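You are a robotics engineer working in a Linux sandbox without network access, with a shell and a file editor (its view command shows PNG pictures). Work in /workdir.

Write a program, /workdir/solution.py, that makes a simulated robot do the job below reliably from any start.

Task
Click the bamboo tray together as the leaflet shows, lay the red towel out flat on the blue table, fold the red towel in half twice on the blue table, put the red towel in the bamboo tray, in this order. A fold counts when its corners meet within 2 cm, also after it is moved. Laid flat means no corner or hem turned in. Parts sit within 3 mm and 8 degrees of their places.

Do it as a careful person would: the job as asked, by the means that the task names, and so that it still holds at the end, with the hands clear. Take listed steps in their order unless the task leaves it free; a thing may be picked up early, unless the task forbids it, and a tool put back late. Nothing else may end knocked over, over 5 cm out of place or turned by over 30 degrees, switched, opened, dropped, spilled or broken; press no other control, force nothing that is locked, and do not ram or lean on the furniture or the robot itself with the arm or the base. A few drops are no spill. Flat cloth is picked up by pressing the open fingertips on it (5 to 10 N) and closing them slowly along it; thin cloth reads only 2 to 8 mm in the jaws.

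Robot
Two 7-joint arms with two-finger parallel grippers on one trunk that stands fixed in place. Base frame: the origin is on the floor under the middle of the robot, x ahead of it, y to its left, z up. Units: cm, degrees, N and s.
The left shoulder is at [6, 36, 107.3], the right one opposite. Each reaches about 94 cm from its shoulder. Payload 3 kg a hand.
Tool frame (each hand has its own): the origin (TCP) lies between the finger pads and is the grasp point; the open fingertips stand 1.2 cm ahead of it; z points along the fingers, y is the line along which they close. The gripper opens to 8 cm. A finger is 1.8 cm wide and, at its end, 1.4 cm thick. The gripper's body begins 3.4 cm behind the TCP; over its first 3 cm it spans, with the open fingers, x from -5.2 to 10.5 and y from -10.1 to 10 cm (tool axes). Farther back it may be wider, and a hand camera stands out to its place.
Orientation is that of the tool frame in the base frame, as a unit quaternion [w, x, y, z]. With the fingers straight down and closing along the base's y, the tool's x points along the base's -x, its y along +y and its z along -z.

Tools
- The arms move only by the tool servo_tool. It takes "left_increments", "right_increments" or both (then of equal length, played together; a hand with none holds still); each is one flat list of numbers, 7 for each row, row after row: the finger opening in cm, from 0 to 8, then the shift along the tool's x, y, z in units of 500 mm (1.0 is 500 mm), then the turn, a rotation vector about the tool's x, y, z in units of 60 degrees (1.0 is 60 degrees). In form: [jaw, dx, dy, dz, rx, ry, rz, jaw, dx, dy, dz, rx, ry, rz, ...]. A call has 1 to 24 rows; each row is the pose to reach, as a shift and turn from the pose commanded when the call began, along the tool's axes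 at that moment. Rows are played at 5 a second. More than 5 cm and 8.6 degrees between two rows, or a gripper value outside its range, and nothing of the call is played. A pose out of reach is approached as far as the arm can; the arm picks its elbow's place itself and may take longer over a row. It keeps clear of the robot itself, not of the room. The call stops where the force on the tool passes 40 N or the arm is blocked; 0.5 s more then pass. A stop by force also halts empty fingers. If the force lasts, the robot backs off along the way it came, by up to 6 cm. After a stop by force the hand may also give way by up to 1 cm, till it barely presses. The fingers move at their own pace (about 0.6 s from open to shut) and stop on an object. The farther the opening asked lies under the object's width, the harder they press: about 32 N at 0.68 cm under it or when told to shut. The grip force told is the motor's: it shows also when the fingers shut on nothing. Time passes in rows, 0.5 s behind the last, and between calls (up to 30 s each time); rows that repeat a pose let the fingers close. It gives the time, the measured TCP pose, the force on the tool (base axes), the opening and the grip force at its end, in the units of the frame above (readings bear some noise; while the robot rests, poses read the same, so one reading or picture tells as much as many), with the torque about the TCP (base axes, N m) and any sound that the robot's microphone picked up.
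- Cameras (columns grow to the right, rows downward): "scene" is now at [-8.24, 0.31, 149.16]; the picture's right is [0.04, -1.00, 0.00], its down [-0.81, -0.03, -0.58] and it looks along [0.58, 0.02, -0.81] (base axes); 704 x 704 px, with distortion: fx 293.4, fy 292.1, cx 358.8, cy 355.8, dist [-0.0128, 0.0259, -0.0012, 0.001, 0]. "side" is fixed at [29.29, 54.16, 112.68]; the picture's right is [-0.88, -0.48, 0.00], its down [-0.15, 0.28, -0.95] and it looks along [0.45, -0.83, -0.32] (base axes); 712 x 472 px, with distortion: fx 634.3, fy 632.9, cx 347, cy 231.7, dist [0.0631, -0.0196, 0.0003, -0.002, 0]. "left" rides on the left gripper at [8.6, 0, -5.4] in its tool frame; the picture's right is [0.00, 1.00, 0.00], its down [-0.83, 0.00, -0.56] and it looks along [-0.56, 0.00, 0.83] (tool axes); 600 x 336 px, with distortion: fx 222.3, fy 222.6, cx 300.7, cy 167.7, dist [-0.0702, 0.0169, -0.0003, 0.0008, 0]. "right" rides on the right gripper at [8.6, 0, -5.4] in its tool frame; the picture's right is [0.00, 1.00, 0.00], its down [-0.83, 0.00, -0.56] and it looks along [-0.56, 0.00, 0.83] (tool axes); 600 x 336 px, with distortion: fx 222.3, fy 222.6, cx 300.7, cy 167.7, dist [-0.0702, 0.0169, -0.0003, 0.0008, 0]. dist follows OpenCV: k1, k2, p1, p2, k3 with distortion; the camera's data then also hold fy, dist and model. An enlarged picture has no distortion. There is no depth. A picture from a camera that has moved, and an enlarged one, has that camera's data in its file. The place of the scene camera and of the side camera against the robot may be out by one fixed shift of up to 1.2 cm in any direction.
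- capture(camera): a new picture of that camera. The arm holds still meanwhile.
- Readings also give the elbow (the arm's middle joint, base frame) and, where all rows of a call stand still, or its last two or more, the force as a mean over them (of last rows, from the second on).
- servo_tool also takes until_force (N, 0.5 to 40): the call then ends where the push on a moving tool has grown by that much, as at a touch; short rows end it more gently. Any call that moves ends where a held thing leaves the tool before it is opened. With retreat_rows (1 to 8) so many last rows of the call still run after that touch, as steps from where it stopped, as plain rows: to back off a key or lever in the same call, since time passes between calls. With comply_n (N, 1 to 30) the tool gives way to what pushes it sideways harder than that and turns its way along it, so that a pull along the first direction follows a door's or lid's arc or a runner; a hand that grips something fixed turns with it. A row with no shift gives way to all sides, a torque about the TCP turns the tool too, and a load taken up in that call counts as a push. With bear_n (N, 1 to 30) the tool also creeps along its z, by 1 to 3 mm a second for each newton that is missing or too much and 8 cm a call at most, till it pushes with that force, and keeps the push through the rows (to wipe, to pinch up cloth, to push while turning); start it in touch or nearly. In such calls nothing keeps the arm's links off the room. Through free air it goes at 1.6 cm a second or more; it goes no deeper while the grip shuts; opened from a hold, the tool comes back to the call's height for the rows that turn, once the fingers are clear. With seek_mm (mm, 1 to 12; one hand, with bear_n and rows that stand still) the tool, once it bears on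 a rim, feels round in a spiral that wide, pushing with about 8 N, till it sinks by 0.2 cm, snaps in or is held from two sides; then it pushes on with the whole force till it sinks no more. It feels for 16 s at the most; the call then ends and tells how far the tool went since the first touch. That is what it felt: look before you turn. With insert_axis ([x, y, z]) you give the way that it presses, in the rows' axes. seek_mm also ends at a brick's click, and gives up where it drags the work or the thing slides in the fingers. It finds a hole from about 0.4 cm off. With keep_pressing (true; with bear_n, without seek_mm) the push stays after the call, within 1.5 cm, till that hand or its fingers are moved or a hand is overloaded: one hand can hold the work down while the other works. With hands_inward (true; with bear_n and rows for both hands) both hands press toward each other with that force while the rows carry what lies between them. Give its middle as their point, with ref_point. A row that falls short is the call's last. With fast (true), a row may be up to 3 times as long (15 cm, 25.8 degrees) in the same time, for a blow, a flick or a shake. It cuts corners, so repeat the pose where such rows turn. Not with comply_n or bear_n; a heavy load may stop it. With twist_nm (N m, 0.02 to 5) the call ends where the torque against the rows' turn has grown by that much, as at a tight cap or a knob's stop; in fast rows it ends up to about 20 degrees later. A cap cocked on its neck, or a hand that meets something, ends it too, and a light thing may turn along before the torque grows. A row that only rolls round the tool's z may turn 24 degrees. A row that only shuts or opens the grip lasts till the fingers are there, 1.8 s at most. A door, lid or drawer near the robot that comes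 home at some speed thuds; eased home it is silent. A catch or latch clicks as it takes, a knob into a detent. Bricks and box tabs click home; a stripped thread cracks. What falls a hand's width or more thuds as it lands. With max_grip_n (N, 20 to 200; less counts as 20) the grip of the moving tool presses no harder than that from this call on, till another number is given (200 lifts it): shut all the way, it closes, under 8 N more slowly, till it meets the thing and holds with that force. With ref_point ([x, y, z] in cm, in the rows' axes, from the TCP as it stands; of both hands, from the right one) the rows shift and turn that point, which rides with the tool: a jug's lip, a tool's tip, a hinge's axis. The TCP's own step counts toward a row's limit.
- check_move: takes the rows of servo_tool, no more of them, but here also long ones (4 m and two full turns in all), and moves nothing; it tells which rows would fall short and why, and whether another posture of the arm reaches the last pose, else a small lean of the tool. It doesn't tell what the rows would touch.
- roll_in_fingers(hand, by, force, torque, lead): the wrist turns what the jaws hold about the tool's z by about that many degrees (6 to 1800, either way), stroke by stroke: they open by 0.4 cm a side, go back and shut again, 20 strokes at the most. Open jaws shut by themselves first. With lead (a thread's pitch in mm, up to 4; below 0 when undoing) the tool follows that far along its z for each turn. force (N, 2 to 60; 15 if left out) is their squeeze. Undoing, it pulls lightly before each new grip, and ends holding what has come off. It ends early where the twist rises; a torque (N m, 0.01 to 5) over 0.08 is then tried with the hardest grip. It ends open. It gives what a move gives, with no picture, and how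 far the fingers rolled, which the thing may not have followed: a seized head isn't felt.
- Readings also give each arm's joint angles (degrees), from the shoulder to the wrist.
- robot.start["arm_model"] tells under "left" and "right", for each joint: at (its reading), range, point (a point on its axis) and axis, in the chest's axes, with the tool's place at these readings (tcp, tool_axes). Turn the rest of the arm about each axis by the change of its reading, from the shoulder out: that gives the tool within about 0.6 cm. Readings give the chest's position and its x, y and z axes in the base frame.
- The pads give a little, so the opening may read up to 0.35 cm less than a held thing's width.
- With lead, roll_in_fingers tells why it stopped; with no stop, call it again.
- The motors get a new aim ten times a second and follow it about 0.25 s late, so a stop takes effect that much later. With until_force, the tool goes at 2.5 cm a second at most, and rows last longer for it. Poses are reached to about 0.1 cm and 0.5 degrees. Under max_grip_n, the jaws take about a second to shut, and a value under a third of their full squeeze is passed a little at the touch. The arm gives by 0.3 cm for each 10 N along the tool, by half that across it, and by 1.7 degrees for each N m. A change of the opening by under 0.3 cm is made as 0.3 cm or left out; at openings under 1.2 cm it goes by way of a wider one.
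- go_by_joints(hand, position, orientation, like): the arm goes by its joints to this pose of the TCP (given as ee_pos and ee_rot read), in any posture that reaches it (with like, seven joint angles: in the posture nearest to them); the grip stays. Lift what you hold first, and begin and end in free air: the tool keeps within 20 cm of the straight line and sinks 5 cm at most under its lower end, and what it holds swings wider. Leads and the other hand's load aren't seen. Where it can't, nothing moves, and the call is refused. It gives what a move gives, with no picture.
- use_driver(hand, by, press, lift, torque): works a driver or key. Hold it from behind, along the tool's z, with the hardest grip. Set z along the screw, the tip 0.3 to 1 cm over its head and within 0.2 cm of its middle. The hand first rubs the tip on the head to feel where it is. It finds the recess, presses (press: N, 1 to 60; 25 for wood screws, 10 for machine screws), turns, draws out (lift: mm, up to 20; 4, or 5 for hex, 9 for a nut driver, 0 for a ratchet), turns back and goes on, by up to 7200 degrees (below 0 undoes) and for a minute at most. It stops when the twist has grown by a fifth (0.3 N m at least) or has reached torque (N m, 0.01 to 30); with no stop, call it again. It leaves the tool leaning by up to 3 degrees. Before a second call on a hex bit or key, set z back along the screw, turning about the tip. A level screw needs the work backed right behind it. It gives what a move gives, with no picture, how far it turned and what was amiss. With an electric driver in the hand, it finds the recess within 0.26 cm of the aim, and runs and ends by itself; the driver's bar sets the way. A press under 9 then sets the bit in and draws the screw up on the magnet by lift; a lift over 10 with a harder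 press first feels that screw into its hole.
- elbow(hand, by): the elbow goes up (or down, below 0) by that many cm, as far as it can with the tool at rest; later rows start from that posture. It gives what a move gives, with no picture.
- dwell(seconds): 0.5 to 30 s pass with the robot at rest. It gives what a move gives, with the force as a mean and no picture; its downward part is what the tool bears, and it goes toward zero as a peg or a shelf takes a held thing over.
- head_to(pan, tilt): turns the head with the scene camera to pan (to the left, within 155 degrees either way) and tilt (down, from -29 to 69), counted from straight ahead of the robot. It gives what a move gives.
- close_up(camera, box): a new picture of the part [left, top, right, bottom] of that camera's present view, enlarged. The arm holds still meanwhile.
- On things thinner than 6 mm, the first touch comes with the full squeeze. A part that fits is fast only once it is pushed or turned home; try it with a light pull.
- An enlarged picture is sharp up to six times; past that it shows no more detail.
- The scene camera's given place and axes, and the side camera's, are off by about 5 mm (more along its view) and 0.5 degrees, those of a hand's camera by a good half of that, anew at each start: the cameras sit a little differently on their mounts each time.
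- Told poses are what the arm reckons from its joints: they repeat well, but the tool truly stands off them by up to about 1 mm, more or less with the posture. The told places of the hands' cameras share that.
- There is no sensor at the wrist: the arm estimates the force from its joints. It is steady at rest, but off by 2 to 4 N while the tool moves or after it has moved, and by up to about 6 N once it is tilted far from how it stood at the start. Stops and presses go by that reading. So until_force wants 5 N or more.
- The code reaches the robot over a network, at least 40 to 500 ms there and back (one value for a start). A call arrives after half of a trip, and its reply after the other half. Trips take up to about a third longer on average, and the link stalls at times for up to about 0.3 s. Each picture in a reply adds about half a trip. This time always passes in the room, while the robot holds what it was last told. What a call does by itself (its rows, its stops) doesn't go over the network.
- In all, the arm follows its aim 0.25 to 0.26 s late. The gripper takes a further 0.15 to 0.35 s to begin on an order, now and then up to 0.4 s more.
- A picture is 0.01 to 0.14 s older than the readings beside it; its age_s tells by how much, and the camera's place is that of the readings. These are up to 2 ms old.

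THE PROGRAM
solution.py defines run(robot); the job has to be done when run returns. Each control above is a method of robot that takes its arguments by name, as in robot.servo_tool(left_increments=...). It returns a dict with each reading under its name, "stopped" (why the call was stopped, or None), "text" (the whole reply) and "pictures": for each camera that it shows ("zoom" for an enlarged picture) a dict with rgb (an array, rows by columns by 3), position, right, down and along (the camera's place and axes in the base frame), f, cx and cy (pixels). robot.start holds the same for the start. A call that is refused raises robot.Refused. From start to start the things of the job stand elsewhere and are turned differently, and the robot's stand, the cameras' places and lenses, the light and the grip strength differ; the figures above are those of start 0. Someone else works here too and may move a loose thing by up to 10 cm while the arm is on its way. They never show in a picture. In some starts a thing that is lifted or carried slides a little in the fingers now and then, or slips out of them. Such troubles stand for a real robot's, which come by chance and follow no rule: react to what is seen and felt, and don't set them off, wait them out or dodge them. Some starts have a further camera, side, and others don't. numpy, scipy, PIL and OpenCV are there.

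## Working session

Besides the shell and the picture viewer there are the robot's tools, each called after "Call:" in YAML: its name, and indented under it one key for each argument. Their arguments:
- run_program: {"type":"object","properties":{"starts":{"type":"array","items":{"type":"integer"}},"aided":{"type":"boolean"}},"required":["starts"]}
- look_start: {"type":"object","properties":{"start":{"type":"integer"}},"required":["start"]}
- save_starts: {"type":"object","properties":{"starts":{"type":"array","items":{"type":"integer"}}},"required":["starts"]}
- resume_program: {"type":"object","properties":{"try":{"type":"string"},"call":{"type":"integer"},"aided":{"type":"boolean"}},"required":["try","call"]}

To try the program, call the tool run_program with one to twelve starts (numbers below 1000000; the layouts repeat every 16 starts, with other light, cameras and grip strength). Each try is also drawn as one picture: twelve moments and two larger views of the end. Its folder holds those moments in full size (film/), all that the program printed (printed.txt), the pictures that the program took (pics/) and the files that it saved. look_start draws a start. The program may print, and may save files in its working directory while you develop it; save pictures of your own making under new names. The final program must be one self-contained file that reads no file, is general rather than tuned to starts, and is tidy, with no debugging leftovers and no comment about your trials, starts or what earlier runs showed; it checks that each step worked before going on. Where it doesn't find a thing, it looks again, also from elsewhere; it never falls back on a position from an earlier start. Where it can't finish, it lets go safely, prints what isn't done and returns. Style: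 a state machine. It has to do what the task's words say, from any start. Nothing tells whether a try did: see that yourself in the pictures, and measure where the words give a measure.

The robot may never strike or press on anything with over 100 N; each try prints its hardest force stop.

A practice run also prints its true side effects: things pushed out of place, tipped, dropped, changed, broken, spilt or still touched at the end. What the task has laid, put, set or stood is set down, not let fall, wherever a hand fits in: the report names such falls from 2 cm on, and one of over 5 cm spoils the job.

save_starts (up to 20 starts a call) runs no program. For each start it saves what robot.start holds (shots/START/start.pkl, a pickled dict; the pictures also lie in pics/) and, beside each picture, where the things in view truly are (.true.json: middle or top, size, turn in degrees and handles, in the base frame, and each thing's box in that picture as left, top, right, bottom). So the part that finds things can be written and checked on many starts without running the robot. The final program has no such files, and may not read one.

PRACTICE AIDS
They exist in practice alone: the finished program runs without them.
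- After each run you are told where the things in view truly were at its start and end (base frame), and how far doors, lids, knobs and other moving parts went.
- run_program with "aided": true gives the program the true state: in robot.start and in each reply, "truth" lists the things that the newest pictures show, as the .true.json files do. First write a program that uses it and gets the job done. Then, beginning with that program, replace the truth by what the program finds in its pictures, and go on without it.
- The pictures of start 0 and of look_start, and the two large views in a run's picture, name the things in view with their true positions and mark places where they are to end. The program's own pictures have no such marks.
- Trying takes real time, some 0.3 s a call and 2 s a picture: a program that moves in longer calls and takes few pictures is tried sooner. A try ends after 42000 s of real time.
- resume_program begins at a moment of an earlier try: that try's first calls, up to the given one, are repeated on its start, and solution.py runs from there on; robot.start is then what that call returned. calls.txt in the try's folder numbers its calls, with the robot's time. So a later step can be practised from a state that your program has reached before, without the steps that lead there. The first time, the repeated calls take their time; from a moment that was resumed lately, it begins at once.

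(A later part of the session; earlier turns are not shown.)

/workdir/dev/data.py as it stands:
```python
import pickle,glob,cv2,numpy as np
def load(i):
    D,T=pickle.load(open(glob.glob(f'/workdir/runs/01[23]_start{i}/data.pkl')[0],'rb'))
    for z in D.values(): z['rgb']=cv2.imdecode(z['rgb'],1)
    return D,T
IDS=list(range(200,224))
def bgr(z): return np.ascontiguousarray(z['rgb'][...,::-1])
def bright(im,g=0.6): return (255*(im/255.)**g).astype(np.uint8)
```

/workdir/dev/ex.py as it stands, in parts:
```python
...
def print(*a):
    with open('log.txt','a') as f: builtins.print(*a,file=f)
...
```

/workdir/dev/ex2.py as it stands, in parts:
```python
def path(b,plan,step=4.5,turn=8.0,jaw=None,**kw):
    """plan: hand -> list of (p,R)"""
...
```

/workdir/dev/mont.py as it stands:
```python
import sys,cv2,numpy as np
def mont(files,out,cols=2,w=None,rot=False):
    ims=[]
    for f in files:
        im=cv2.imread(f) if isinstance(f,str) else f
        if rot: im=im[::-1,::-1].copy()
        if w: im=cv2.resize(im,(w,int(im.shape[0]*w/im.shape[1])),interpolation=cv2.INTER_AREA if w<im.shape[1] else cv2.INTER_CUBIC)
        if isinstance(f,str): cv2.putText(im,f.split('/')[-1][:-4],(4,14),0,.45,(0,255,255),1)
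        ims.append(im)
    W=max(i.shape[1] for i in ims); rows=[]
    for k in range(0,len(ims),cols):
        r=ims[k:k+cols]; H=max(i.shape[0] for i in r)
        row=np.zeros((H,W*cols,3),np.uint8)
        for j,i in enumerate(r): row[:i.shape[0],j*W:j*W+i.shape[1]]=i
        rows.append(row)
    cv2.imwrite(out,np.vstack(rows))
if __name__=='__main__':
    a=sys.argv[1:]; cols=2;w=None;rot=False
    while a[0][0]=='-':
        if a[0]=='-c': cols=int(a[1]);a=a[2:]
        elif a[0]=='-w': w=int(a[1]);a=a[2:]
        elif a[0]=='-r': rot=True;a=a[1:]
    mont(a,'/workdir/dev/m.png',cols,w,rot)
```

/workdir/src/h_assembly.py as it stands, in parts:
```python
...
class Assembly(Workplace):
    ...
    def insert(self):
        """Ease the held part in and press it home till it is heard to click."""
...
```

Call:
run_program:
  starts: [96,97,99,100,101,104,105,107,108,109,110,111]
  aided: true

```text
start 96: the program ran to its end; ended at 288 s after 148 calls; force stops 3, the hardest at 49 N; side effects: none; picture: runs/017_start96/film.png
truly, at the start (base frame, cm): bamboo tray middle [73.0, -53.0, 75.7], turned -104.0 degrees; back board middle [76.8, -27.6, 76.6], turned -92.0 degrees; name block middle [67.9, -29.5, 76.1], turned -69.0 degrees; black side rail middle [76.1, -12.9, 74.8], turned -117.0 degrees; black side rail middle [51.1, -20.6, 74.8], turned -170.0 degrees; red towel middle [68.8, 11.5, 74.1], its own corners [[49.5, -12.9, 74.1], [84.3, -14.3, 76.0], [87.9, 34.9, 74.1], [52.5, 37.0, 74.1]], 100% lying open; blue table top [81.5, -15.0, 74.0], turned -90.0 degrees; bamboo tray top [73.0, -53.0, 74.6], turned -104.0 degrees
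truly, at the end (base frame, cm): bamboo tray middle [67.6, -50.0, 75.7], turned -105.0 degrees; back board middle [67.3, -49.7, 77.2], turned 165.0 degrees; name block middle [67.9, -29.5, 76.1], turned -69.0 degrees; black side rail middle [76.1, -12.9, 74.8], turned -117.0 degrees; black side rail middle [51.1, -20.6, 74.8], turned -170.0 degrees; red towel middle [68.8, 11.5, 74.1], its own corners [[49.5, -12.9, 74.1], [84.3, -14.3, 76.0], [87.9, 34.9, 74.1], [52.5, 37.0, 74.1]], 100% lying open; blue table top [81.5, -15.0, 74.0], turned -90.0 degrees; bamboo tray top [67.6, -50.0, 74.6], turned -105.0 degrees
insert: the board has not clicked home
insert: the board has not clicked home
insert: the board has not clicked home
insert: the board has not clicked home

start 97: the program ran to its end; ended at 207 s after 87 calls; force stops 1, the hardest at 55 N; side effects: none; picture: runs/017_start97/film.png
truly, at the start (base frame, cm): bamboo tray middle [58.2, -40.4, 75.7], turned 73.0 degrees; back board middle [66.3, -9.3, 76.7], turned -92.0 degrees; name block middle [56.6, -13.0, 76.1], turned -89.0 degrees; black side rail middle [74.2, -6.9, 74.8], turned 10.0 degrees; black side rail middle [40.4, -14.1, 75.7], turned -119.0 degrees; red towel middle [53.7, 18.5, 74.1], its own corners [[31.8, -3.6, 74.1], [66.9, -8.9, 74.1], [75.2, 39.6, 74.1], [40.2, 45.7, 74.1]], 100% lying open; blue table top [66.5, -5.0, 74.0], turned -90.0 degrees; bamboo tray top [58.2, -40.4, 74.6], turned 73.0 degrees; leaflet middle [90.4, -10.6, 87.3], turned -88.0 degrees
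truly, at the end (base frame, cm): bamboo tray middle [58.2, -40.7, 75.7], turned 74.0 degrees; back board middle [58.1, -40.4, 77.2], turned 164.0 degrees; name block middle [56.6, -13.0, 76.1], turned -89.0 degrees; black side rail middle [74.2, -6.9, 74.8], turned 10.0 degrees; black side rail middle [40.4, -14.1, 75.7], turned -119.0 degrees; red towel middle [53.7, 18.4, 74.1], its own corners [[31.8, -3.6, 74.1], [66.8, -9.3, 74.1], [75.2, 39.6, 74.1], [40.2, 45.7, 74.1]], 100% lying open; blue table top [66.5, -5.0, 74.0], turned -90.0 degrees; bamboo tray top [58.2, -40.7, 74.6], turned 74.0 degrees
insert: the board has not clicked home
pick: the right arm finds no posture: it found no way there; nothing moved
pick: the right arm finds no posture: it found no way there; nothing moved
pick: the right arm finds no posture: it found no way there; nothing moved

start 99: the program ran to its end; ended at 319 s after 137 calls; force stops 1, the hardest at 111 N; side effects: red towel on the floor; picture: runs/017_start99/film.png
truly, at the start (base frame, cm): bamboo tray middle [64.5, -40.5, 75.7], turned 79.0 degrees; back board middle [78.5, -9.9, 76.6], turned -61.0 degrees; name block middle [50.6, -4.5, 76.2], turned -173.0 degrees; black side rail middle [69.9, 1.7, 74.8], turned 92.0 degrees; black side rail middle [58.4, -17.8, 74.8], turned -100.0 degrees; red towel middle [64.2, 21.8, 74.2], its own corners [[52.9, -6.9, 74.1], [86.9, 1.2, 74.4], [75.5, 49.8, 74.1], [41.0, 41.4, 74.1]], 100% lying open; blue table top [76.5, -5.0, 74.0], turned -90.0 degrees; bamboo tray top [64.5, -40.5, 74.6], turned 79.0 degrees
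truly, at the end (base frame, cm): bamboo tray middle [62.5, -40.7, 75.7], turned 78.0 degrees; back board middle [62.5, -40.7, 77.2], turned 168.0 degrees; name block middle [50.4, 1.1, 76.1], turned -107.0 degrees; black side rail middle [69.9, 1.7, 74.8], turned 92.0 degrees; black side rail middle [58.4, -17.8, 74.8], turned -100.0 degrees; red towel middle [61.9, 58.8, 1.1], its own corners [[48.9, 74.9, 0.1], [75.2, 69.3, 0.1], [76.5, 55.7, 0.1], [51.8, 60.5, 0.1]], 34% lying open; blue table top [76.5, -5.0, 74.0], turned -90.0 degrees; bamboo tray top [62.5, -40.7, 74.6], turned 78.0 degrees
insert: the board has not clicked home
draw_towel_aside: neither the board nor the towel is in sight

start 100: the program ran to its end; ended at 128 s after 52 calls; force stops 0; side effects: none; picture: runs/017_start100/film.png
truly, at the start (base frame, cm): bamboo tray middle [60.2, -40.1, 75.7], turned 30.0 degrees; back board middle [67.3, -5.2, 76.6], turned -83.0 degrees; name block middle [72.2, -3.0, 76.1], turned -103.0 degrees; black side rail middle [46.3, -0.1, 74.8], turned -93.0 degrees; black side rail middle [57.2, -9.5, 74.8], turned 180.0 degrees; red towel middle [59.0, 20.1, 75.9], its own corners [[49.6, 30.2, 76.2], [51.1, 10.4, 74.1], [70.0, 12.7, 74.5], [70.1, 26.8, 74.1]], 23% lying open; blue table top [71.5, 0.0, 74.0], turned -90.0 degrees; bamboo tray top [60.2, -40.1, 74.6], turned 30.0 degrees
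truly, at the end (base frame, cm): bamboo tray middle [60.2, -40.1, 75.7], turned 30.0 degrees; back board middle [63.5, -3.1, 74.6], turned -79.0 degrees; name block middle [72.2, -3.0, 76.1], turned -103.0 degrees; black side rail middle [46.3, -0.1, 74.8], turned -93.0 degrees; black side rail middle [57.2, -9.5, 74.8], turned 180.0 degrees; red towel middle [59.0, 20.1, 75.9], its own corners [[49.6, 30.2, 76.2], [51.1, 10.4, 74.1], [70.0, 12.7, 74.5], [70.1, 26.8, 74.1]], 23% lying open; blue table top [71.5, 0.0, 74.0], turned -90.0 degrees; bamboo tray top [60.2, -40.1, 74.6], turned 30.0 degrees
pick: the board has slipped out of the fingers
pick: the fingers do not get down round the board
pick: the fingers do not get down round the board
pick: the fingers do not get down round the board

start 101: the program ran to its end; ended at 233 s after 88 calls; force stops 2, the hardest at 66 N; side effects: none; picture: runs/017_start101/film.png
truly, at the start (base frame, cm): bamboo tray middle [57.3, -37.8, 75.7], turned 75.0 degrees; back board middle [73.8, -6.5, 76.6], turned -96.0 degrees; name block middle [67.5, -9.2, 76.1], turned -56.0 degrees; black side rail middle [49.1, -0.9, 74.8], turned -136.0 degrees; black side rail middle [54.4, -14.7, 74.8], turned 115.0 degrees; red towel middle [57.6, 24.2, 74.1], its own corners [[47.7, -5.0, 75.8], [81.3, 4.8, 75.2], [67.5, 52.7, 74.1], [33.5, 42.6, 73.8]], 100% lying open; blue table top [71.5, 0.0, 74.0], turned -90.0 degrees; bamboo tray top [57.3, -37.8, 74.6], turned 75.0 degrees; leaflet middle [91.1, 0.8, 87.3], turned -85.0 degrees
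truly, at the end (base frame, cm): bamboo tray middle [56.9, -37.8, 75.7], turned 75.0 degrees; back board middle [56.7, -37.8, 77.2], turned 165.0 degrees; name block middle [67.5, -9.2, 76.1], turned -56.0 degrees; black side rail middle [49.1, -0.9, 74.8], turned -136.0 degrees; black side rail middle [54.4, -14.7, 74.8], turned 115.0 degrees; red towel middle [57.6, 24.2, 74.1], its own corners [[47.7, -5.0, 75.8], [81.3, 4.8, 75.2], [67.5, 52.7, 74.1], [33.5, 42.6, 73.8]], 100% lying open; blue table top [71.5, 0.0, 74.0], turned -90.0 degrees; bamboo tray top [56.9, -37.8, 74.6], turned 75.0 degrees
insert: the board has not clicked home
pick: the right arm finds no posture: it found no way there; nothing moved
pick: the right arm finds no posture: it found no way there; nothing moved
pick: the right arm finds no posture: it found no way there; nothing moved

start 104: the program ran to its end; ended at 241 s after 138 calls; force stops 4, the hardest at 54 N; side effects: none; picture: runs/017_start104/film.png
truly, at the start (base frame, cm): bamboo tray middle [63.9, -47.9, 75.7], turned -11.0 degrees; back board middle [70.4, -18.9, 76.6], turned -84.0 degrees; name block middle [79.3, -24.4, 76.1], turned 34.0 degrees; black side rail middle [43.3, -19.7, 74.8], turned 38.0 degrees; black side rail middle [61.4, -16.2, 74.8], turned 142.0 degrees; red towel middle [60.0, 10.6, 74.1], its own corners [[48.7, -18.4, 74.1], [82.8, -10.1, 74.1], [71.3, 38.5, 74.1], [36.8, 30.2, 74.1]], 100% lying open; blue table top [71.5, -15.0, 74.0], turned -90.0 degrees; bamboo tray top [63.9, -47.9, 74.6], turned -11.0 degrees
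truly, at the end (base frame, cm): bamboo tray middle [64.7, -48.0, 75.7], turned -13.0 degrees; back board middle [64.4, -48.0, 77.2], turned -103.0 degrees; name block middle [79.3, -24.4, 76.1], turned 34.0 degrees; black side rail middle [43.3, -19.7, 74.8], turned 38.0 degrees; black side rail middle [61.4, -16.2, 74.8], turned 142.0 degrees; red towel middle [60.0, 10.6, 74.1], its own corners [[48.7, -18.4, 74.1], [82.7, -10.1, 74.1], [71.3, 38.5, 74.1], [36.8, 30.2, 74.1]], 100% lying open; blue table top [71.5, -15.0, 74.0], turned -90.0 degrees; bamboo tray top [64.7, -48.0, 74.6], turned -13.0 degrees
insert: the board has not clicked home
insert: the board has not clicked home
insert: the board has not clicked home
insert: the board has not clicked home

start 105: the program ran to its end; ended at 251 s after 100 calls; force stops 1, the hardest at 48 N; side effects: none; picture: runs/017_start105/film.png
truly, at the start (base frame, cm): bamboo tray middle [68.0, -25.5, 75.7], turned -90.0 degrees; back board middle [76.1, 1.4, 76.6], turned -78.0 degrees; name block middle [71.3, -9.1, 76.1], turned -176.0 degrees; black side rail middle [64.1, 10.3, 74.8], turned 99.0 degrees; black side rail middle [51.6, -5.8, 75.7], turned -83.0 degrees; red towel middle [64.0, 25.0, 75.9], its own corners [[54.7, 35.1, 76.2], [56.1, 15.4, 74.1], [75.0, 17.7, 74.5], [75.1, 31.8, 74.1]], 23% lying open; blue table top [76.5, 5.0, 74.0], turned -90.0 degrees; bamboo tray top [68.0, -25.5, 74.6], turned -90.0 degrees; leaflet middle [91.2, 11.1, 87.3], turned -93.0 degrees
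truly, at the end (base frame, cm): bamboo tray middle [62.6, -27.7, 75.7], turned -89.0 degrees; back board middle [62.3, -27.5, 77.2], turned -179.0 degrees; name block middle [71.3, -9.2, 76.1], turned -178.0 degrees; black side rail middle [64.1, 10.3, 74.8], turned 99.0 degrees; black side rail middle [51.6, -5.8, 75.7], turned -83.0 degrees; red towel middle [64.0, 25.0, 75.9], its own corners [[54.7, 35.1, 76.2], [56.1, 15.4, 74.1], [75.0, 17.7, 74.5], [75.1, 31.8, 74.1]], 23% lying open; blue table top [76.5, 5.0, 74.0], turned -90.0 degrees; bamboo tray top [62.6, -27.7, 74.6], turned -89.0 degrees
pick: the board has slipped out of the fingers
insert: the board has not clicked home
pick: the right arm finds no posture: it found no way there; nothing moved
pick: the right arm finds no posture: it found no way there; nothing moved

start 107: the program ran to its end; ended at 314 s after 135 calls; force stops 1, the hardest at 50 N; side effects: red towel on the floor; picture: runs/017_start107/film.png
truly, at the start (base frame, cm): bamboo tray middle [62.7, -31.3, 75.7], turned 179.0 degrees; back board middle [76.5, 0.2, 76.6], turned -80.0 degrees; name block middle [84.3, -12.3, 76.1], turned 156.0 degrees; black side rail middle [63.3, -7.7, 74.8], turned -103.0 degrees; black side rail middle [58.7, 2.6, 74.8], turned -69.0 degrees; red towel middle [64.0, 20.1, 75.9], its own corners [[54.6, 30.2, 76.2], [56.1, 10.4, 74.1], [75.0, 12.7, 74.5], [75.1, 26.8, 74.1]], 23% lying open; blue table top [76.5, 0.0, 74.0], turned -90.0 degrees; bamboo tray top [62.7, -31.3, 74.6], turned 179.0 degrees
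truly, at the end (base frame, cm): bamboo tray middle [62.6, -31.3, 75.7], turned 178.0 degrees; back board middle [62.9, -31.3, 77.2], turned -92.0 degrees; name block middle [84.3, -12.3, 76.1], turned 156.0 degrees; black side rail middle [63.3, -7.7, 74.8], turned -103.0 degrees; black side rail middle [58.7, 2.6, 74.8], turned -69.0 degrees; red towel middle [64.6, 68.4, 1.3], its own corners [[51.9, 57.0, 0.8], [65.1, 84.7, 0.1], [81.4, 55.2, 0.1], [67.3, 62.0, 0.5]], 28% lying open; blue table top [76.5, 0.0, 74.0], turned -90.0 degrees; bamboo tray top [62.6, -31.3, 74.6], turned 178.0 degrees
insert: the board has not clicked home

start 108: the program ran to its end; ended at 249 s after 138 calls; force stops 4, the hardest at 50 N; side effects: none; picture: runs/017_start108/film.png
truly, at the start (base frame, cm): bamboo tray middle [65.8, -38.8, 75.7], turned 168.0 degrees; back board middle [78.6, -11.8, 76.6], turned -56.0 degrees; name block middle [48.2, 6.2, 76.1], turned -33.0 degrees; black side rail middle [64.0, 1.1, 74.8], turned 68.0 degrees; black side rail middle [62.1, -9.9, 74.8], turned -104.0 degrees; red towel middle [65.4, 23.8, 74.2], its own corners [[56.3, -5.3, 74.1], [89.8, 4.9, 74.1], [74.7, 52.5, 74.1], [40.9, 41.6, 74.1]], 100% lying open; blue table top [76.5, 0.0, 74.0], turned -90.0 degrees; bamboo tray top [65.8, -38.8, 74.6], turned 168.0 degrees
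truly, at the end (base frame, cm): bamboo tray middle [65.2, -38.8, 75.7], turned 167.0 degrees; back board middle [65.5, -39.4, 77.2], turned 78.0 degrees; name block middle [48.2, 6.2, 76.1], turned -33.0 degrees; black side rail middle [64.0, 1.1, 74.8], turned 68.0 degrees; black side rail middle [62.1, -9.9, 74.8], turned -104.0 degrees; red towel middle [65.4, 23.8, 74.2], its own corners [[56.3, -5.3, 74.1], [89.8, 4.9, 74.1], [74.7, 52.5, 74.1], [40.9, 41.6, 74.1]], 100% lying open; blue table top [76.5, 0.0, 74.0], turned -90.0 degrees; bamboo tray top [65.2, -38.8, 74.6], turned 167.0 degrees
insert: the board has not clicked home
insert: the board has not clicked home
insert: the board has not clicked home
insert: the board has not clicked home

start 109: the program ran to its end; ended at 331 s after 121 calls; force stops 1, the hardest at 44 N; side effects: red towel on the floor; picture: runs/017_start109/film.png
truly, at the start (base frame, cm): bamboo tray middle [68.3, -33.5, 75.7], turned -17.0 degrees; back board middle [77.5, -0.6, 76.6], turned -86.0 degrees; name block middle [74.1, 3.6, 76.1], turned 92.0 degrees; black side rail middle [56.3, 10.6, 74.8], turned -84.0 degrees; black side rail middle [56.9, -6.3, 74.8], turned -111.0 degrees; red towel middle [64.0, 25.1, 75.9], its own corners [[54.6, 35.2, 76.2], [56.1, 15.4, 74.1], [75.0, 17.8, 74.5], [75.1, 31.8, 74.1]], 23% lying open; blue table top [76.5, 5.0, 74.0], turned -90.0 degrees; bamboo tray top [68.3, -33.5, 74.6], turned -17.0 degrees
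truly, at the end (base frame, cm): bamboo tray middle [66.6, -33.3, 75.7], turned -17.0 degrees; back board middle [67.0, -30.8, 77.2], turned -107.0 degrees; name block middle [74.1, 3.6, 76.1], turned 92.0 degrees; black side rail middle [56.3, 10.6, 74.8], turned -84.0 degrees; black side rail middle [56.9, -6.3, 74.8], turned -111.0 degrees; red towel middle [28.4, 47.0, 1.5], its own corners [[27.4, 54.5, 0.3], [30.8, 46.0, 0.1], [43.6, 38.7, 0.1], [20.1, 37.5, 0.3]], 25% lying open; blue table top [76.5, 5.0, 74.0], turned -90.0 degrees; bamboo tray top [66.6, -33.3, 74.6], turned -17.0 degrees
insert: the board has not clicked home
draw_towel_aside: neither the board nor the towel is in sight
draw_towel_aside: neither the board nor the towel is in sight
draw_towel_aside: neither the board nor the towel is in sight

start 110: the program ran to its end; ended at 291 s after 135 calls; force stops 4, the hardest at 50 N; side effects: none; picture: runs/017_start110/film.png
truly, at the start (base frame, cm): bamboo tray middle [75.2, -42.1, 75.7], turned 173.0 degrees; back board middle [83.8, -10.7, 76.6], turned -94.0 degrees; name block middle [72.6, -15.4, 76.1], turned 92.0 degrees; black side rail middle [58.5, -4.8, 74.8], turned 95.0 degrees; black side rail middle [61.2, -18.7, 74.8], turned -97.0 degrees; red towel middle [66.2, 19.3, 74.1], its own corners [[42.5, 3.4, 69.2], [71.2, -10.8, 74.1], [92.2, 34.5, 74.1], [59.8, 49.0, 74.1]], 100% lying open; blue table top [81.5, -5.0, 74.0], turned -90.0 degrees; bamboo tray top [75.2, -42.1, 74.6], turned 173.0 degrees
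truly, at the end (base frame, cm): bamboo tray middle [65.1, -42.3, 75.7], turned 173.0 degrees; back board middle [65.3, -42.3, 77.2], turned -98.0 degrees; name block middle [72.6, -15.4, 76.1], turned 92.0 degrees; black side rail middle [58.5, -4.8, 74.8], turned 95.0 degrees; black side rail middle [61.2, -18.7, 74.8], turned -97.0 degrees; red towel middle [66.2, 19.3, 74.1], its own corners [[42.5, 3.4, 69.2], [71.2, -10.8, 74.1], [92.2, 34.5, 74.1], [59.8, 49.0, 74.1]], 100% lying open; blue table top [81.5, -5.0, 74.0], turned -90.0 degrees; bamboo tray top [65.1, -42.3, 74.6], turned 173.0 degrees
insert: the board has not clicked home
insert: the board has not clicked home
insert: the board has not clicked home
pick: the right arm finds no posture: it found no way there; nothing moved

start 111: the program ran to its end; ended at 245 s after 148 calls; force stops 5, the hardest at 50 N; side effects: none; picture: runs/017_start111/film.png
truly, at the start (base frame, cm): bamboo tray middle [67.3, -50.4, 75.7], turned -105.0 degrees; back board middle [76.5, -15.4, 76.6], turned -115.0 degrees; name block middle [62.4, -28.2, 76.1], turned 123.0 degrees; black side rail middle [52.8, -10.1, 74.8], turned 79.0 degrees; black side rail middle [48.9, -25.7, 74.8], turned 131.0 degrees; red towel middle [64.0, 5.1, 75.9], its own corners [[54.6, 15.2, 76.2], [56.1, -4.6, 74.1], [75.0, -2.3, 74.5], [75.1, 11.8, 74.1]], 23% lying open; blue table top [76.5, -15.0, 74.0], turned -90.0 degrees; bamboo tray top [67.3, -50.4, 74.6], turned -105.0 degrees
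truly, at the end (base frame, cm): bamboo tray middle [61.6, -47.0, 75.7], turned -106.0 degrees; back board middle [61.4, -46.7, 77.2], turned 164.0 degrees; name block middle [62.4, -28.2, 76.1], turned 123.0 degrees; black side rail middle [52.8, -10.1, 74.8], turned 79.0 degrees; black side rail middle [48.9, -25.7, 74.8], turned 131.0 degrees; red towel middle [64.0, 5.1, 75.9], its own corners [[54.6, 15.2, 76.2], [56.1, -4.6, 74.1], [75.0, -2.3, 74.5], [75.1, 11.8, 74.1]], 23% lying open; blue table top [76.5, -15.0, 74.0], turned -90.0 degrees; bamboo tray top [61.6, -47.0, 74.6], turned -106.0 degrees
insert: the board has not clicked home
insert: the board has not clicked home
insert: the board has not clicked home
insert: the board has not clicked home
```

```bash
cd /workdir; for s in 96 97 104; do echo "--- $s"; awk '/== insert/{c++} c==1' runs/017_start$s/log.txt | head -14 | cut -c1-250; done; grep -h END runs/017_*/log.txt | head -3; grep -h heard runs/017_*/log.txt | cut -c1-200 | head
```

```text
--- 96
  78.7 == insert 0
  83.4   eased [0.01 0.04 0.02 0.06 0.19 0.03] [ 1.  -0.8  0.8]
  85.0   slid [ 0.04 -0.   -0.05 -0.09 -0.36  0.12] [0.8 1.5 0.5]
  86.9   swung [-0.03 -0.01  0.06  0.16  0.01 -0.31] [ 1.6 -0.7  1. ]
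  88.3   eased [ 0.04 -0.02 -0.   -0.39  0.16 -0.31] [ 0.9 -0.5  0.8]
  90.2   pressed 15 [ 0.2  -0.09 -0.02 -0.23  0.14  0.26] [-3.8  0.3 14.7]
  92.2   pressed 30 [ 0.2  -0.11  0.02 -0.07  0.12  0.26] [-13.3   2.6  30.2]
  93.5      ! {} ['stopped in row 3 (right hand): the force on the tool passed its limit at 49 N (the readings are from after the'] [('right', array([2.01, 0.26]))] [('right', [82.22, -53.24, 79.23], [-29, 70, 30, 54, -32, 63, -77])]
  93.5   pressed None [ 0.2  -0.28  0.02  0.16  0.01  0.26] [-2.7  0.9  4.9]
  93.5 TROUBLE the board has not clicked home
  93.5 == recover 0
 106.0 == find_parts 0
 106.0   tray in view 14 1.59 [ 0.08 -0.25 -0.31] err [-0.23 -0.17 -0.07] yaw 0.4 tilt 0/0.0
 106.0   seen 15 board 0.85 [118.08 -49.48  74.  ] False err [ -0.07 -50.99  -0.6 ] yaw -76.5 tilt 0/0.0
--- 97
  55.7 == insert 0
  60.0   touched [-0.06  0.02 -0.55  0.03  0.31  0.1 ] [-1.7 -1.4  0.2]
  63.8   sought [-0.01 -0.06  0.07 -0.25  4.36  0.6 ] [-1.2 -2.   0.9] ['the right tool went since the first touch: [0.08, -0.03, -0.56]', 'stopped in row 3 (right hand): it sank and bears again, or is held from two sides; the commanded pose is now t
  65.3   slid [ 0.    0.01 -0.    0.19 -0.29  0.03] [0.7 0.4 0.5]
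  67.2   swung [-0.03  0.04  0.03 -0.05 -0.09 -0.08] [-0.8 -1.5 -0.4]
  68.5   eased [ 0.03 -0.03 -0.   -0.14  0.41 -0.15] [-1.3  0.7 -0.3]
  70.4   pressed 15 [ 0.23 -0.09 -0.02 -0.    0.23 -0.24] [-5.8 -4.4 14. ]
  72.3   pressed 30 [ 0.22 -0.1  -0.02 -0.    0.23 -0.24] [-9.  -4.1 27.3]
  73.4      ! {} ['stopped in row 2 (right hand): the force on the tool passed its limit at 55 N (the readings are from after the'] [('right', array([2.18, 0.  ]))] [('right', [43.54, -36.36, 79.42], [-17, 12, 13, 159, -15, 10, -63])]
  73.4   pressed None [ 0.18 -0.24 -0.19 -0.    0.23 -0.24] [-0.8 -1.3  1.5]
  73.4 TROUBLE the board has not clicked home
  73.4 == recover 0
  85.0 == find_parts 0
  85.0   tray in view 12 1.61 [0.04 0.28 0.44] err [ 0.13  0.12 -0.07] yaw -0.2 tilt 0/0.0
--- 104
  53.1 == insert 0
  57.2   eased [-0.05 -0.03  0.06  0.04 -0.19 -0.11] [ 0.1 -0.4 -0.6]
  58.6   slid [ 0.05  0.01 -0.05  0.14 -0.31 -0.11] [-0.6  1.  -1.7]
  60.4   swung [ 0.03 -0.01  0.02  0.22 -0.05  0.11] [-1.1 -0.6 -0.8]
  61.7   eased [-0.01 -0.02  0.01 -0.34  0.13  0.11] [-0.4 -1.7 -1. ]
  63.5   pressed 15 [ 0.18 -0.01 -0.   -0.23  0.12  0.11] [-3.9 -1.5 15. ]
  65.3   pressed 30 [ 0.22 -0.04  0.01 -0.28  0.7  -0.01] [-10.4  -2.7  28.6]
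  66.4      ! {} ['stopped in row 3 (right hand): the force on the tool passed its limit at 51 N (the readings are from after the'] [('right', array([2.01, 0.  ]))] [('right', [67.3, -32.89, 79.26], [-35, 45, 39, 110, -44, 41, -137])]
  66.4   pressed None [ 0.36 -0.1   0.01 -0.28  0.7  -0.01] [-2.1 -0.8  2.5]
  66.4 TROUBLE the board has not clicked home
  66.4 == recover 0
  77.8 == find_parts 0
  77.8   tray in view 12 1.45 [-0.06 -0.27 -0.23] err [-0.2   0.06 -0.07] yaw 0.1 tilt 0/0.0
  77.8   seen 13 board 0.64 [109.63 -49.11  74.  ] False err [-44.22 -12.11  -0.6 ] yaw 85.2 tilt 0/0.0
 127.9 END real 393.61 cpu 47.08
 233.2 END real 761.86 cpu 94.06
 240.8 END real 809.12 cpu 43.97
```

```bash
cd /workdir && grep -h -E "held " runs/017_*/log.txt | cut -c8-170 | head -40; grep -h -E "pressed None" runs/017_*/log.txt | cut -c8-120 | head -30
```

```text
     ! {} ['stopped in row 4 (right hand): the held thing left the tool; the commanded pose is now the measured one'] [] 
  held 11 0.78 [-0.    0.03 -0.07 -0.09] before err [ 0.12 -0.09 -0.06] yaw -0.3 tilt 0/0.2 after err [ 0.12 -0.07  0.01] yaw -0.3 tilt 0/0.2
  held 11 0.87 [-0.06 -0.01 -0.03  0.09] before err [ 0.1   0.07 -0.01] yaw -0.1 tilt 1/0.1 after err [0.15 0.05 0.02] yaw -0.1 tilt 1/0.2
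  held 17 0.75 [-0.05 -0.01 -0.01  0.19] before err [ 0.03  0.11 -0.09] yaw 0.1 tilt 0/0.3 after err [ 0.07  0.1  -0.08] yaw 0.1 tilt 0/0.4
  held 23 0.77 [-0.05 -0.03  0.03  0.22] before err [-0.01  0.01  0.05] yaw -0.4 tilt 1/0.3 after err [ 0.02 -0.02  0.02] yaw -0.4 tilt 1/0.4
  sought [-0.07 -0.06  0.14 -0.43  2.18  0.26] [0.  0.2 0.3] ['the right tool went since the first touch: [-0.12, 0.09, -0.53]', 'stopped in row 3 (right hand): it
  held 29 0.85 [ 0.02 -0.03 -0.    0.15] before err [0.15 0.1  0.02] yaw -0.3 tilt 0/0.3 after err [0.12 0.07 0.02] yaw -0.3 tilt 0/0.2
     ! {} ['stopped in row 4 (right hand): the held thing left the tool; the commanded pose is now the measured one'] [('right', array([1.45, 0.25]))] [('right', [
  held 16 0.86 [-0.08  0.03 -0.04  0.13] before err [0.06 0.07 0.12] yaw -0.5 tilt 1/0.2 after err [0.14 0.1  0.16] yaw -0.5 tilt 1/0.2
  held 11 0.70 [-0.09  0.01  0.02  0.02] before err [0.04 0.13 0.06] yaw 0.5 tilt 1/0.3 after err [0.13 0.14 0.04] yaw 0.5 tilt 1/0.3
  held 11 0.83 [-0.07 -0.    0.01  0.04] before err [-0.16 -0.03  0.04] yaw -0.1 tilt 0/0.1 after err [-0.23 -0.03  0.03] yaw -0.1 tilt 0/0.1
  held 17 0.76 [-0.06  0.01  0.01  0.06] before err [ 0.12 -0.06 -0.04] yaw -0.0 tilt 1/0.2 after err [ 0.18 -0.05 -0.05] yaw -0.0 tilt 1/0.2
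  held 23 0.76 [0.09 0.01 0.04 0.08] before err [ 0.26  0.01 -0.  ] yaw -0.1 tilt 1/0.1 after err [ 0.16  0.02 -0.04] yaw -0.1 tilt 1/0.0
  held 29 0.82 [ 0.14 -0.   -0.06  0.07] before err [ 0.26 -0.01 -0.1 ] yaw -0.2 tilt 0/0.2 after err [ 0.12 -0.01 -0.04] yaw -0.2 tilt 0/0.1
  held 15 0.84 [-0.13 -0.01  0.09  0.02] before err [ 0.07 -0.02  0.36] yaw -0.3 tilt 3/0.3 after err [ 0.2  -0.03  0.27] yaw -0.3 tilt 3/0.3
  held 13 0.78 [ 0.04  0.04 -0.1   0.07] before err [ 0.22  0.03 -0.02] yaw 0.1 tilt 1/0.1 after err [0.16 0.08 0.07] yaw 0.1 tilt 1/0.1
  held 19 0.68 [ 0.05  0.06  0.04 -0.1 ] before err [ 0.15 -0.01 -0.03] yaw -0.1 tilt 1/0.1 after err [ 0.1   0.05 -0.07] yaw -0.1 tilt 1/0.0
  sought [ 0.16  0.02  0.97 -0.09 -1.85  0.1 ] [ 1.3 -2.1  2.7] ['the right tool went since the first touch: [-0.17, 0.04, -1.21]', 'stopped in row 3 (right hand):
  held 25 0.75 [ 0.05  0.08 -0.01  0.18] before err [ 0.15 -0.05  0.06] yaw -0.1 tilt 0/0.3 after err [0.09 0.04 0.07] yaw -0.1 tilt 0/0.4
  held 13 0.74 [ 0.05  0.01 -0.    0.11] before err [ 0.09 -0.09  0.01] yaw -0.4 tilt 1/0.2 after err [ 0.03 -0.08  0.01] yaw -0.4 tilt 1/0.2
  held 19 0.86 [-0.05 -0.03  0.02  0.05] before err [-0.06  0.03  0.03] yaw -0.5 tilt 0/0.2 after err [-0.1   0.06  0.01] yaw -0.5 tilt 0/0.2
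  held 25 0.83 [-0.09  0.    0.06  0.12] before err [-0.01 -0.01  0.01] yaw -0.0 tilt 0/0.1 after err [-0.09 -0.01 -0.05] yaw -0.0 tilt 0/0.1
  held 31 0.83 [-0.04  0.02  0.03  0.01] before err [-0.07 -0.01  0.03] yaw 0.3 tilt 1/0.2 after err [-0.11 -0.03 -0.  ] yaw 0.3 tilt 1/0.2
  held 13 0.76 [-0.02  0.06 -0.05  0.03] before err [-0.01  0.04 -0.09] yaw -0.4 tilt 1/0.2 after err [ 0.01  0.11 -0.04] yaw -0.4 tilt 1/0.2
  held 19 0.86 [-0.11  0.1   0.23 -0.09] before err [0.09 0.03 0.32] yaw 0.4 tilt 0/0.1 after err [-0.03 -0.07  0.09] yaw 0.4 tilt 0/0.1
  held 25 0.86 [-0.06  0.11 -0.11  0.09] before err [ 0.06 -0.02 -0.16] yaw 0.0 tilt 0/0.1 after err [-0.   -0.13 -0.05] yaw 0.0 tilt 0/0.1
  held 31 0.86 [ 0.1   0.12 -0.02  0.12] before err [-0.08 -0.01  0.05] yaw 0.0 tilt 1/0.3 after err [ 0.02 -0.13  0.07] yaw 0.0 tilt 1/0.4
  held 11 0.76 [-0.02 -0.04 -0.06  0.23] before err [ 0.01  0.03 -0.09] yaw 0.3 tilt 1/0.3 after err [ 0.03 -0.01 -0.03] yaw 0.3 tilt 1/0.1
  sought [-0.01 -0.06  0.07 -0.25  4.36  0.6 ] [-1.2 -2.   0.9] ['the right tool went since the first touch: [0.08, -0.03, -0.56]', 'stopped in row 3 (right hand):
  held 13 0.83 [-0.03 -0.04  0.61 -0.14] before err [0.05 0.01 0.74] yaw -0.2 tilt 0/0.3 after err [ 0.08 -0.03  0.13] yaw -0.2 tilt 0/0.2
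  pressed None [-0.21  0.35 -0.91 -1.02  1.04 -0.13] [ 3.3  0.2 -1.7]
  pressed None [ 0.36 -0.1   0.01 -0.28  0.7  -0.01] [-2.1 -0.8  2.5]
  pressed None [ 0.37 -0.03  0.01 -0.32  0.45 -0.28] [-2.2 -1.7  4.2]
  pressed None [ 0.5  -0.04  0.09 -0.11  0.23  0.11] [-12.5  -1.9  25.3]
  pressed None [ 0.29 -0.07  0.04 -0.07  0.5   0.09] [-1.9 -0.3  3.4]
  pressed None [ 0.08 -0.32  1.61  0.25 -0.11  0.17] [-2.2 -0.8  3.2]
  pressed None [ 0.03  0.    0.06  0.11 -0.44  0.12] [-4.4  1.2  5.3]
  pressed None [ 0.01 -0.09  0.01  0.08 -0.32 -0.15] [-4.   0.3  3. ]
  pressed None [-0.02 -0.1   0.01 -0.02 -0.16  0.02] [-1.6  0.9  3.5]
  pressed None [-0.02 -0.09  0.03  0.08 -0.28  0.12] [-3.  -0.8  3.3]
  pressed None [-0.22 -0.01  1.6   0.28 -0.54 -0.03] [-6.8 -0.5 36.2]
  pressed None [ 0.49 -0.08  0.11 -0.16  0.5   0.33] [-1.3 -0.2  5.3]
  pressed None [-0.19 -0.16 -0.57  0.29 -0.18  0.1 ] [-1.2  1.1  8.3]
  pressed None [-0.09 -0.1   0.03  0.34 -0.13 -0.15] [-2.6  0.7  8. ]
  pressed None [-0.01 -0.08 -0.02 -0.02 -0.16 -0.08] [ 1.9 -1.   6. ]
  pressed None [ 0.09 -0.16  0.01  0.09  0.18  0.15] [-1.5  0.3  2.3]
  pressed None [ 0.16 -0.16  0.   -0.16  0.07  0.26] [-1.7  0.5  2.5]
  pressed None [ 0.07 -0.2  -0.94 -0.11 -0.11 -0.08] [-3.2  1.2  5.4]
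  pressed None [ 0.12 -0.19  0.03  0.09  0.07  0.04] [-0.8  1.4  2.9]
  pressed None [ 0.2  -0.28  0.02  0.16  0.01  0.26] [-2.7  0.9  4.9]
  pressed None [ 0.15 -0.25  1.97  0.32 -0.13  0.13] [-8.2  1.7 34. ]
  pressed None [ 0.16 -0.25  1.49  0.16  0.07  0.01] [-0.1  0.7  2.5]
  pressed None [ 0.17 -0.29  0.07  0.64  0.04  0.28] [-1.8  2.1  3.8]
  pressed None [ 0.18 -0.24 -0.19 -0.    0.23 -0.24] [-0.8 -1.3  1.5]
  pressed None [ 0.07 -0.08  0.59 -0.13  0.2  -0.43] [-0.1 -1.1 -1. ]
```

```bash
cd /workdir && ls pics | head; cat > dev/t18.py <<'E'
from lib import *
D,T=load(201); print({k:z['rgb'].shape for k,z in D.items()})
E
python3 dev/t18.py; ls runs/00[1-3]*/pics | head -40
```

```text
{'wide': (704, 704, 3), 'parts': (704, 704, 3), 'towel': (704, 704, 3), 'tray0': (332, 600, 3), 'tray1': (332, 600, 3), 'zone': (332, 600, 3), 'hover0': (332, 600, 3), 'hover1': (332, 600, 3), 'hover2': (332, 600, 3), 'hover3': (332, 600, 3), 'ltowel': (332, 600, 3)}
runs/002_start2/pics:
000_left.json
000_left.png
000_right.json
000_right.png
000_scene.json
000_scene.png
000_side.json
000_side.png
003_scene.json
003_scene.png
004_zoom.json
004_zoom.png
006_right.json
006_right.png
008_zoom.json
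008_zoom.png
009_zoom.json
009_zoom.png
010_zoom.json
010_zoom.png
011_zoom.json
011_zoom.png
012_zoom.json
012_zoom.png
015_right.json
015_right.png
016_zoom.json
016_zoom.png
018_right.json
018_right.png
019_zoom.json
019_zoom.png

runs/003_start2/pics:
000_left.json
000_left.png
000_right.json
000_right.png
000_scene.json
```

```bash
cd /workdir && python3 - <<'E'
import cv2,sys
sys.path.insert(0,'dev')
from mont import mont
im=cv2.imread('runs/002_start2/pics/008_zoom.png'); print(im.shape)
mont(['runs/002_start2/pics/%03d_zoom.png'%k for k in (8,9,10)],'dev/m.png',3,600)
E
```

```text
(332, 600, 3)
```

View /workdir/dev/m.png

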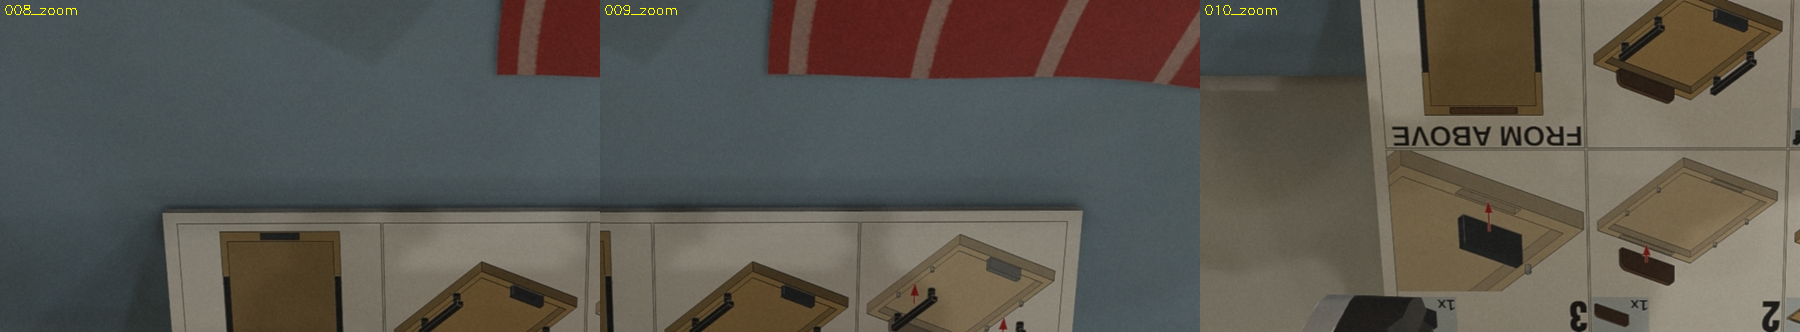

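```bash
cd /workdir && echo 100; sed -n '8,34p' runs/017_start100/log.txt | cut -c1-260; echo 97;  sed -n '/TROUBLE/,$p' runs/017_start97/log.txt | head -22 | cut -c1-300; echo 99; grep -B3 -A1 "111" runs/017_start99/log.txt | cut -c1-300
```

```text
100
  26.4   tray in view 7 1.66 [ 0.03  0.1  -0.13] err [ 0.09  0.13 -0.07] yaw -0.0 tilt 0/0.0
  26.4   seen 8 board 1.65 [67.06 -4.97 74.  ] False err [0.26 0.21 0.  ] yaw 0.4 tilt 0/0.0
  26.4 == draw_tray_near 0
  26.4   effort 0
  26.4 == pick 0
  26.4   grasp [1.35 0.71] [66.75 -2.59 78.7 ] [0. 0. 0.] 68.63
  44.3   close 9 1.66 [-0.19 -0.22 -0.12] err [ 0.07 -0.02  0.  ] yaw 0.3 tilt 0/0.0
  44.3   grasp [1.79 0.49] [67.   -2.75 78.7 ] [0. 0. 0.] 68.73
  51.4   gripped 1.19 38.00 [ 0.  -0.8  3.1]
  53.0      ! {} ['stopped in row 4 (right hand): the held thing left the tool; the commanded pose is now the measured one'] [] 
  53.0 TROUBLE the board has slipped out of the fingers
  53.0 == recover 0
  56.1 == find_parts 0
  56.1   tray in view 10 1.66 [ 0.02  0.1  -0.13] err [ 0.08  0.14 -0.07] yaw -0.0 tilt 0/0.0
  56.1   seen 11 board 1.64 [65.71 -2.36 74.6 ] True err [-0.29 -0.    0.29] yaw 0.3 tilt 90/90.0
  56.1 == draw_tray_near 0
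  56.1   effort 0
  56.1 == pick 0
  56.1   grasp [1.12 0.96] [63.63 -5.22 75.71] [ 1.57 -7.84  0.  ] 73.24
  70.8   close 12 1.67 [ 0.22  0.   -0.  ] err [-0.07  0.   -0.  ] yaw 0.3 tilt 90/90.0
  70.8   grasp [1.23 0.91] [63.96 -5.38 75.71] [ 1.56 -7.85  0.  ] 73.43
  76.4 TROUBLE the fingers do not get down round the board
  76.4 == recover 0
  79.6 == find_parts 0
  79.6   tray in view 13 1.66 [ 0.02  0.1  -0.13] err [ 0.08  0.14 -0.07] yaw -0.0 tilt 0/0.0
  79.6   seen 14 board 1.64 [65.71 -2.36 74.6 ] True err [-0.29 -0.    0.29] yaw 0.3 tilt 90/90.0
  79.6 == draw_tray_near 0
97
  73.4 TROUBLE the board has not clicked home
  73.4 == recover 0
  85.0 == find_parts 0
  85.0   tray in view 12 1.61 [0.04 0.28 0.44] err [ 0.13  0.12 -0.07] yaw -0.2 tilt 0/0.0
  85.0   seen 13 board 0.67 [104.04 -37.93  74.  ] False err [-44.26 -12.57  -0.6 ] yaw 3.2 tilt 0/0.0
  85.0   seen 14 board 0.95 [ 57.97 -40.55  74.6 ] False err [ 0.08  0.18 -0.  ] yaw -0.7 tilt 0/0.0
  85.0   seen 14 rail 0.00
  85.0   seen 14 rail 0.00
  85.0   seen 14 block 0.00
  85.0   seen 15 board 0.67 [105.43 -38.23  74.  ] False err [-45.7  -12.53  -0.6 ] yaw 3.3 tilt 0/0.0
  85.0   seen 15 rail 0.78 [73.08 -7.27 74.  ] False err [-0.16  1.17  0.95] yaw 0.5 tilt 94/0.0
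  85.0   seen 16 board 0.66 [94.18 60.59 74.  ] False err [ 35.77 101.1   -0.6 ] yaw 15.8 tilt 0/0.0
  85.0   seen 16 rail 0.26 [68.64 -0.71 74.  ] False err [-4.67  6.88  0.95] yaw 87.7 tilt 94/0.0
  85.0   seen 16 rail 0.26 [68.64 -0.71 74.  ] False err [-4.67  6.88  0.95] yaw 87.7 tilt 94/0.0
  85.0   seen 16 block 0.35 [79.07 10.42 74.  ] False err [24.71 21.04  0.  ] yaw -85.2 tilt 0/0.0
 106.8   seen 17 board 1.05 [81.82 26.66 74.6 ] True err [ 69.63  -2.6  -11.94] yaw 74.7 tilt 0/90.0
 106.8 == draw_tray_near 0
 106.8   effort 0
 106.8 == pick 0
 106.8   grasp [13.6   0.95] [82.8  23.26 76.37] [  9.35 -23.62   0.  ] 23.91
 117.5      ! {'fast': True} ['right hand out of reach, approached as far as the arm can: row 6 (row 6: the arm is stretched; short by 1.2 cm'] [('right', array([11.59,  8.09]))] [('right', [74.69, 17.58, 92.59], [36, 72, 9, 31, -16, 58, -24])]
 118.5      ! {} ['right hand out of reach, approached as far as the arm can: row 1 (row 1: the arm is stretched; short by 3.7 cm'] [('right', array([11.4 ,  8.02]))] [('right', [74.73, 17.66, 92.4], [36, 73, 9, 28, -16, 59, -25])]
99
  78.5   eased [-0.03  0.04 -0.04 -0.13  0.2  -0.27] [-0.8 -0.9 -1.2]
  80.4   pressed 15 [ 0.11 -0.04 -0.08  0.11  0.09 -0.27] [-3.  -0.8 12.6]
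  82.2   pressed 30 [ 0.11 -0.05 -0.07  0.28  0.24 -0.34] [-7.1 -0.9 32.1]
  83.5      ! {} ['stopped in row 4 (right hand): the force on the tool passed its limit at 111 N (the readings are from after th'] [('right', array([1.34, 0.42]))] [('right', [47.5, -37.56, 79.32], [-48, 21, 37, 149, -43, 19, -49])]
  83.5   pressed None [ 0.07 -0.08  0.59 -0.13  0.2  -0.43] [-0.1 -1.1 -1. ]
```

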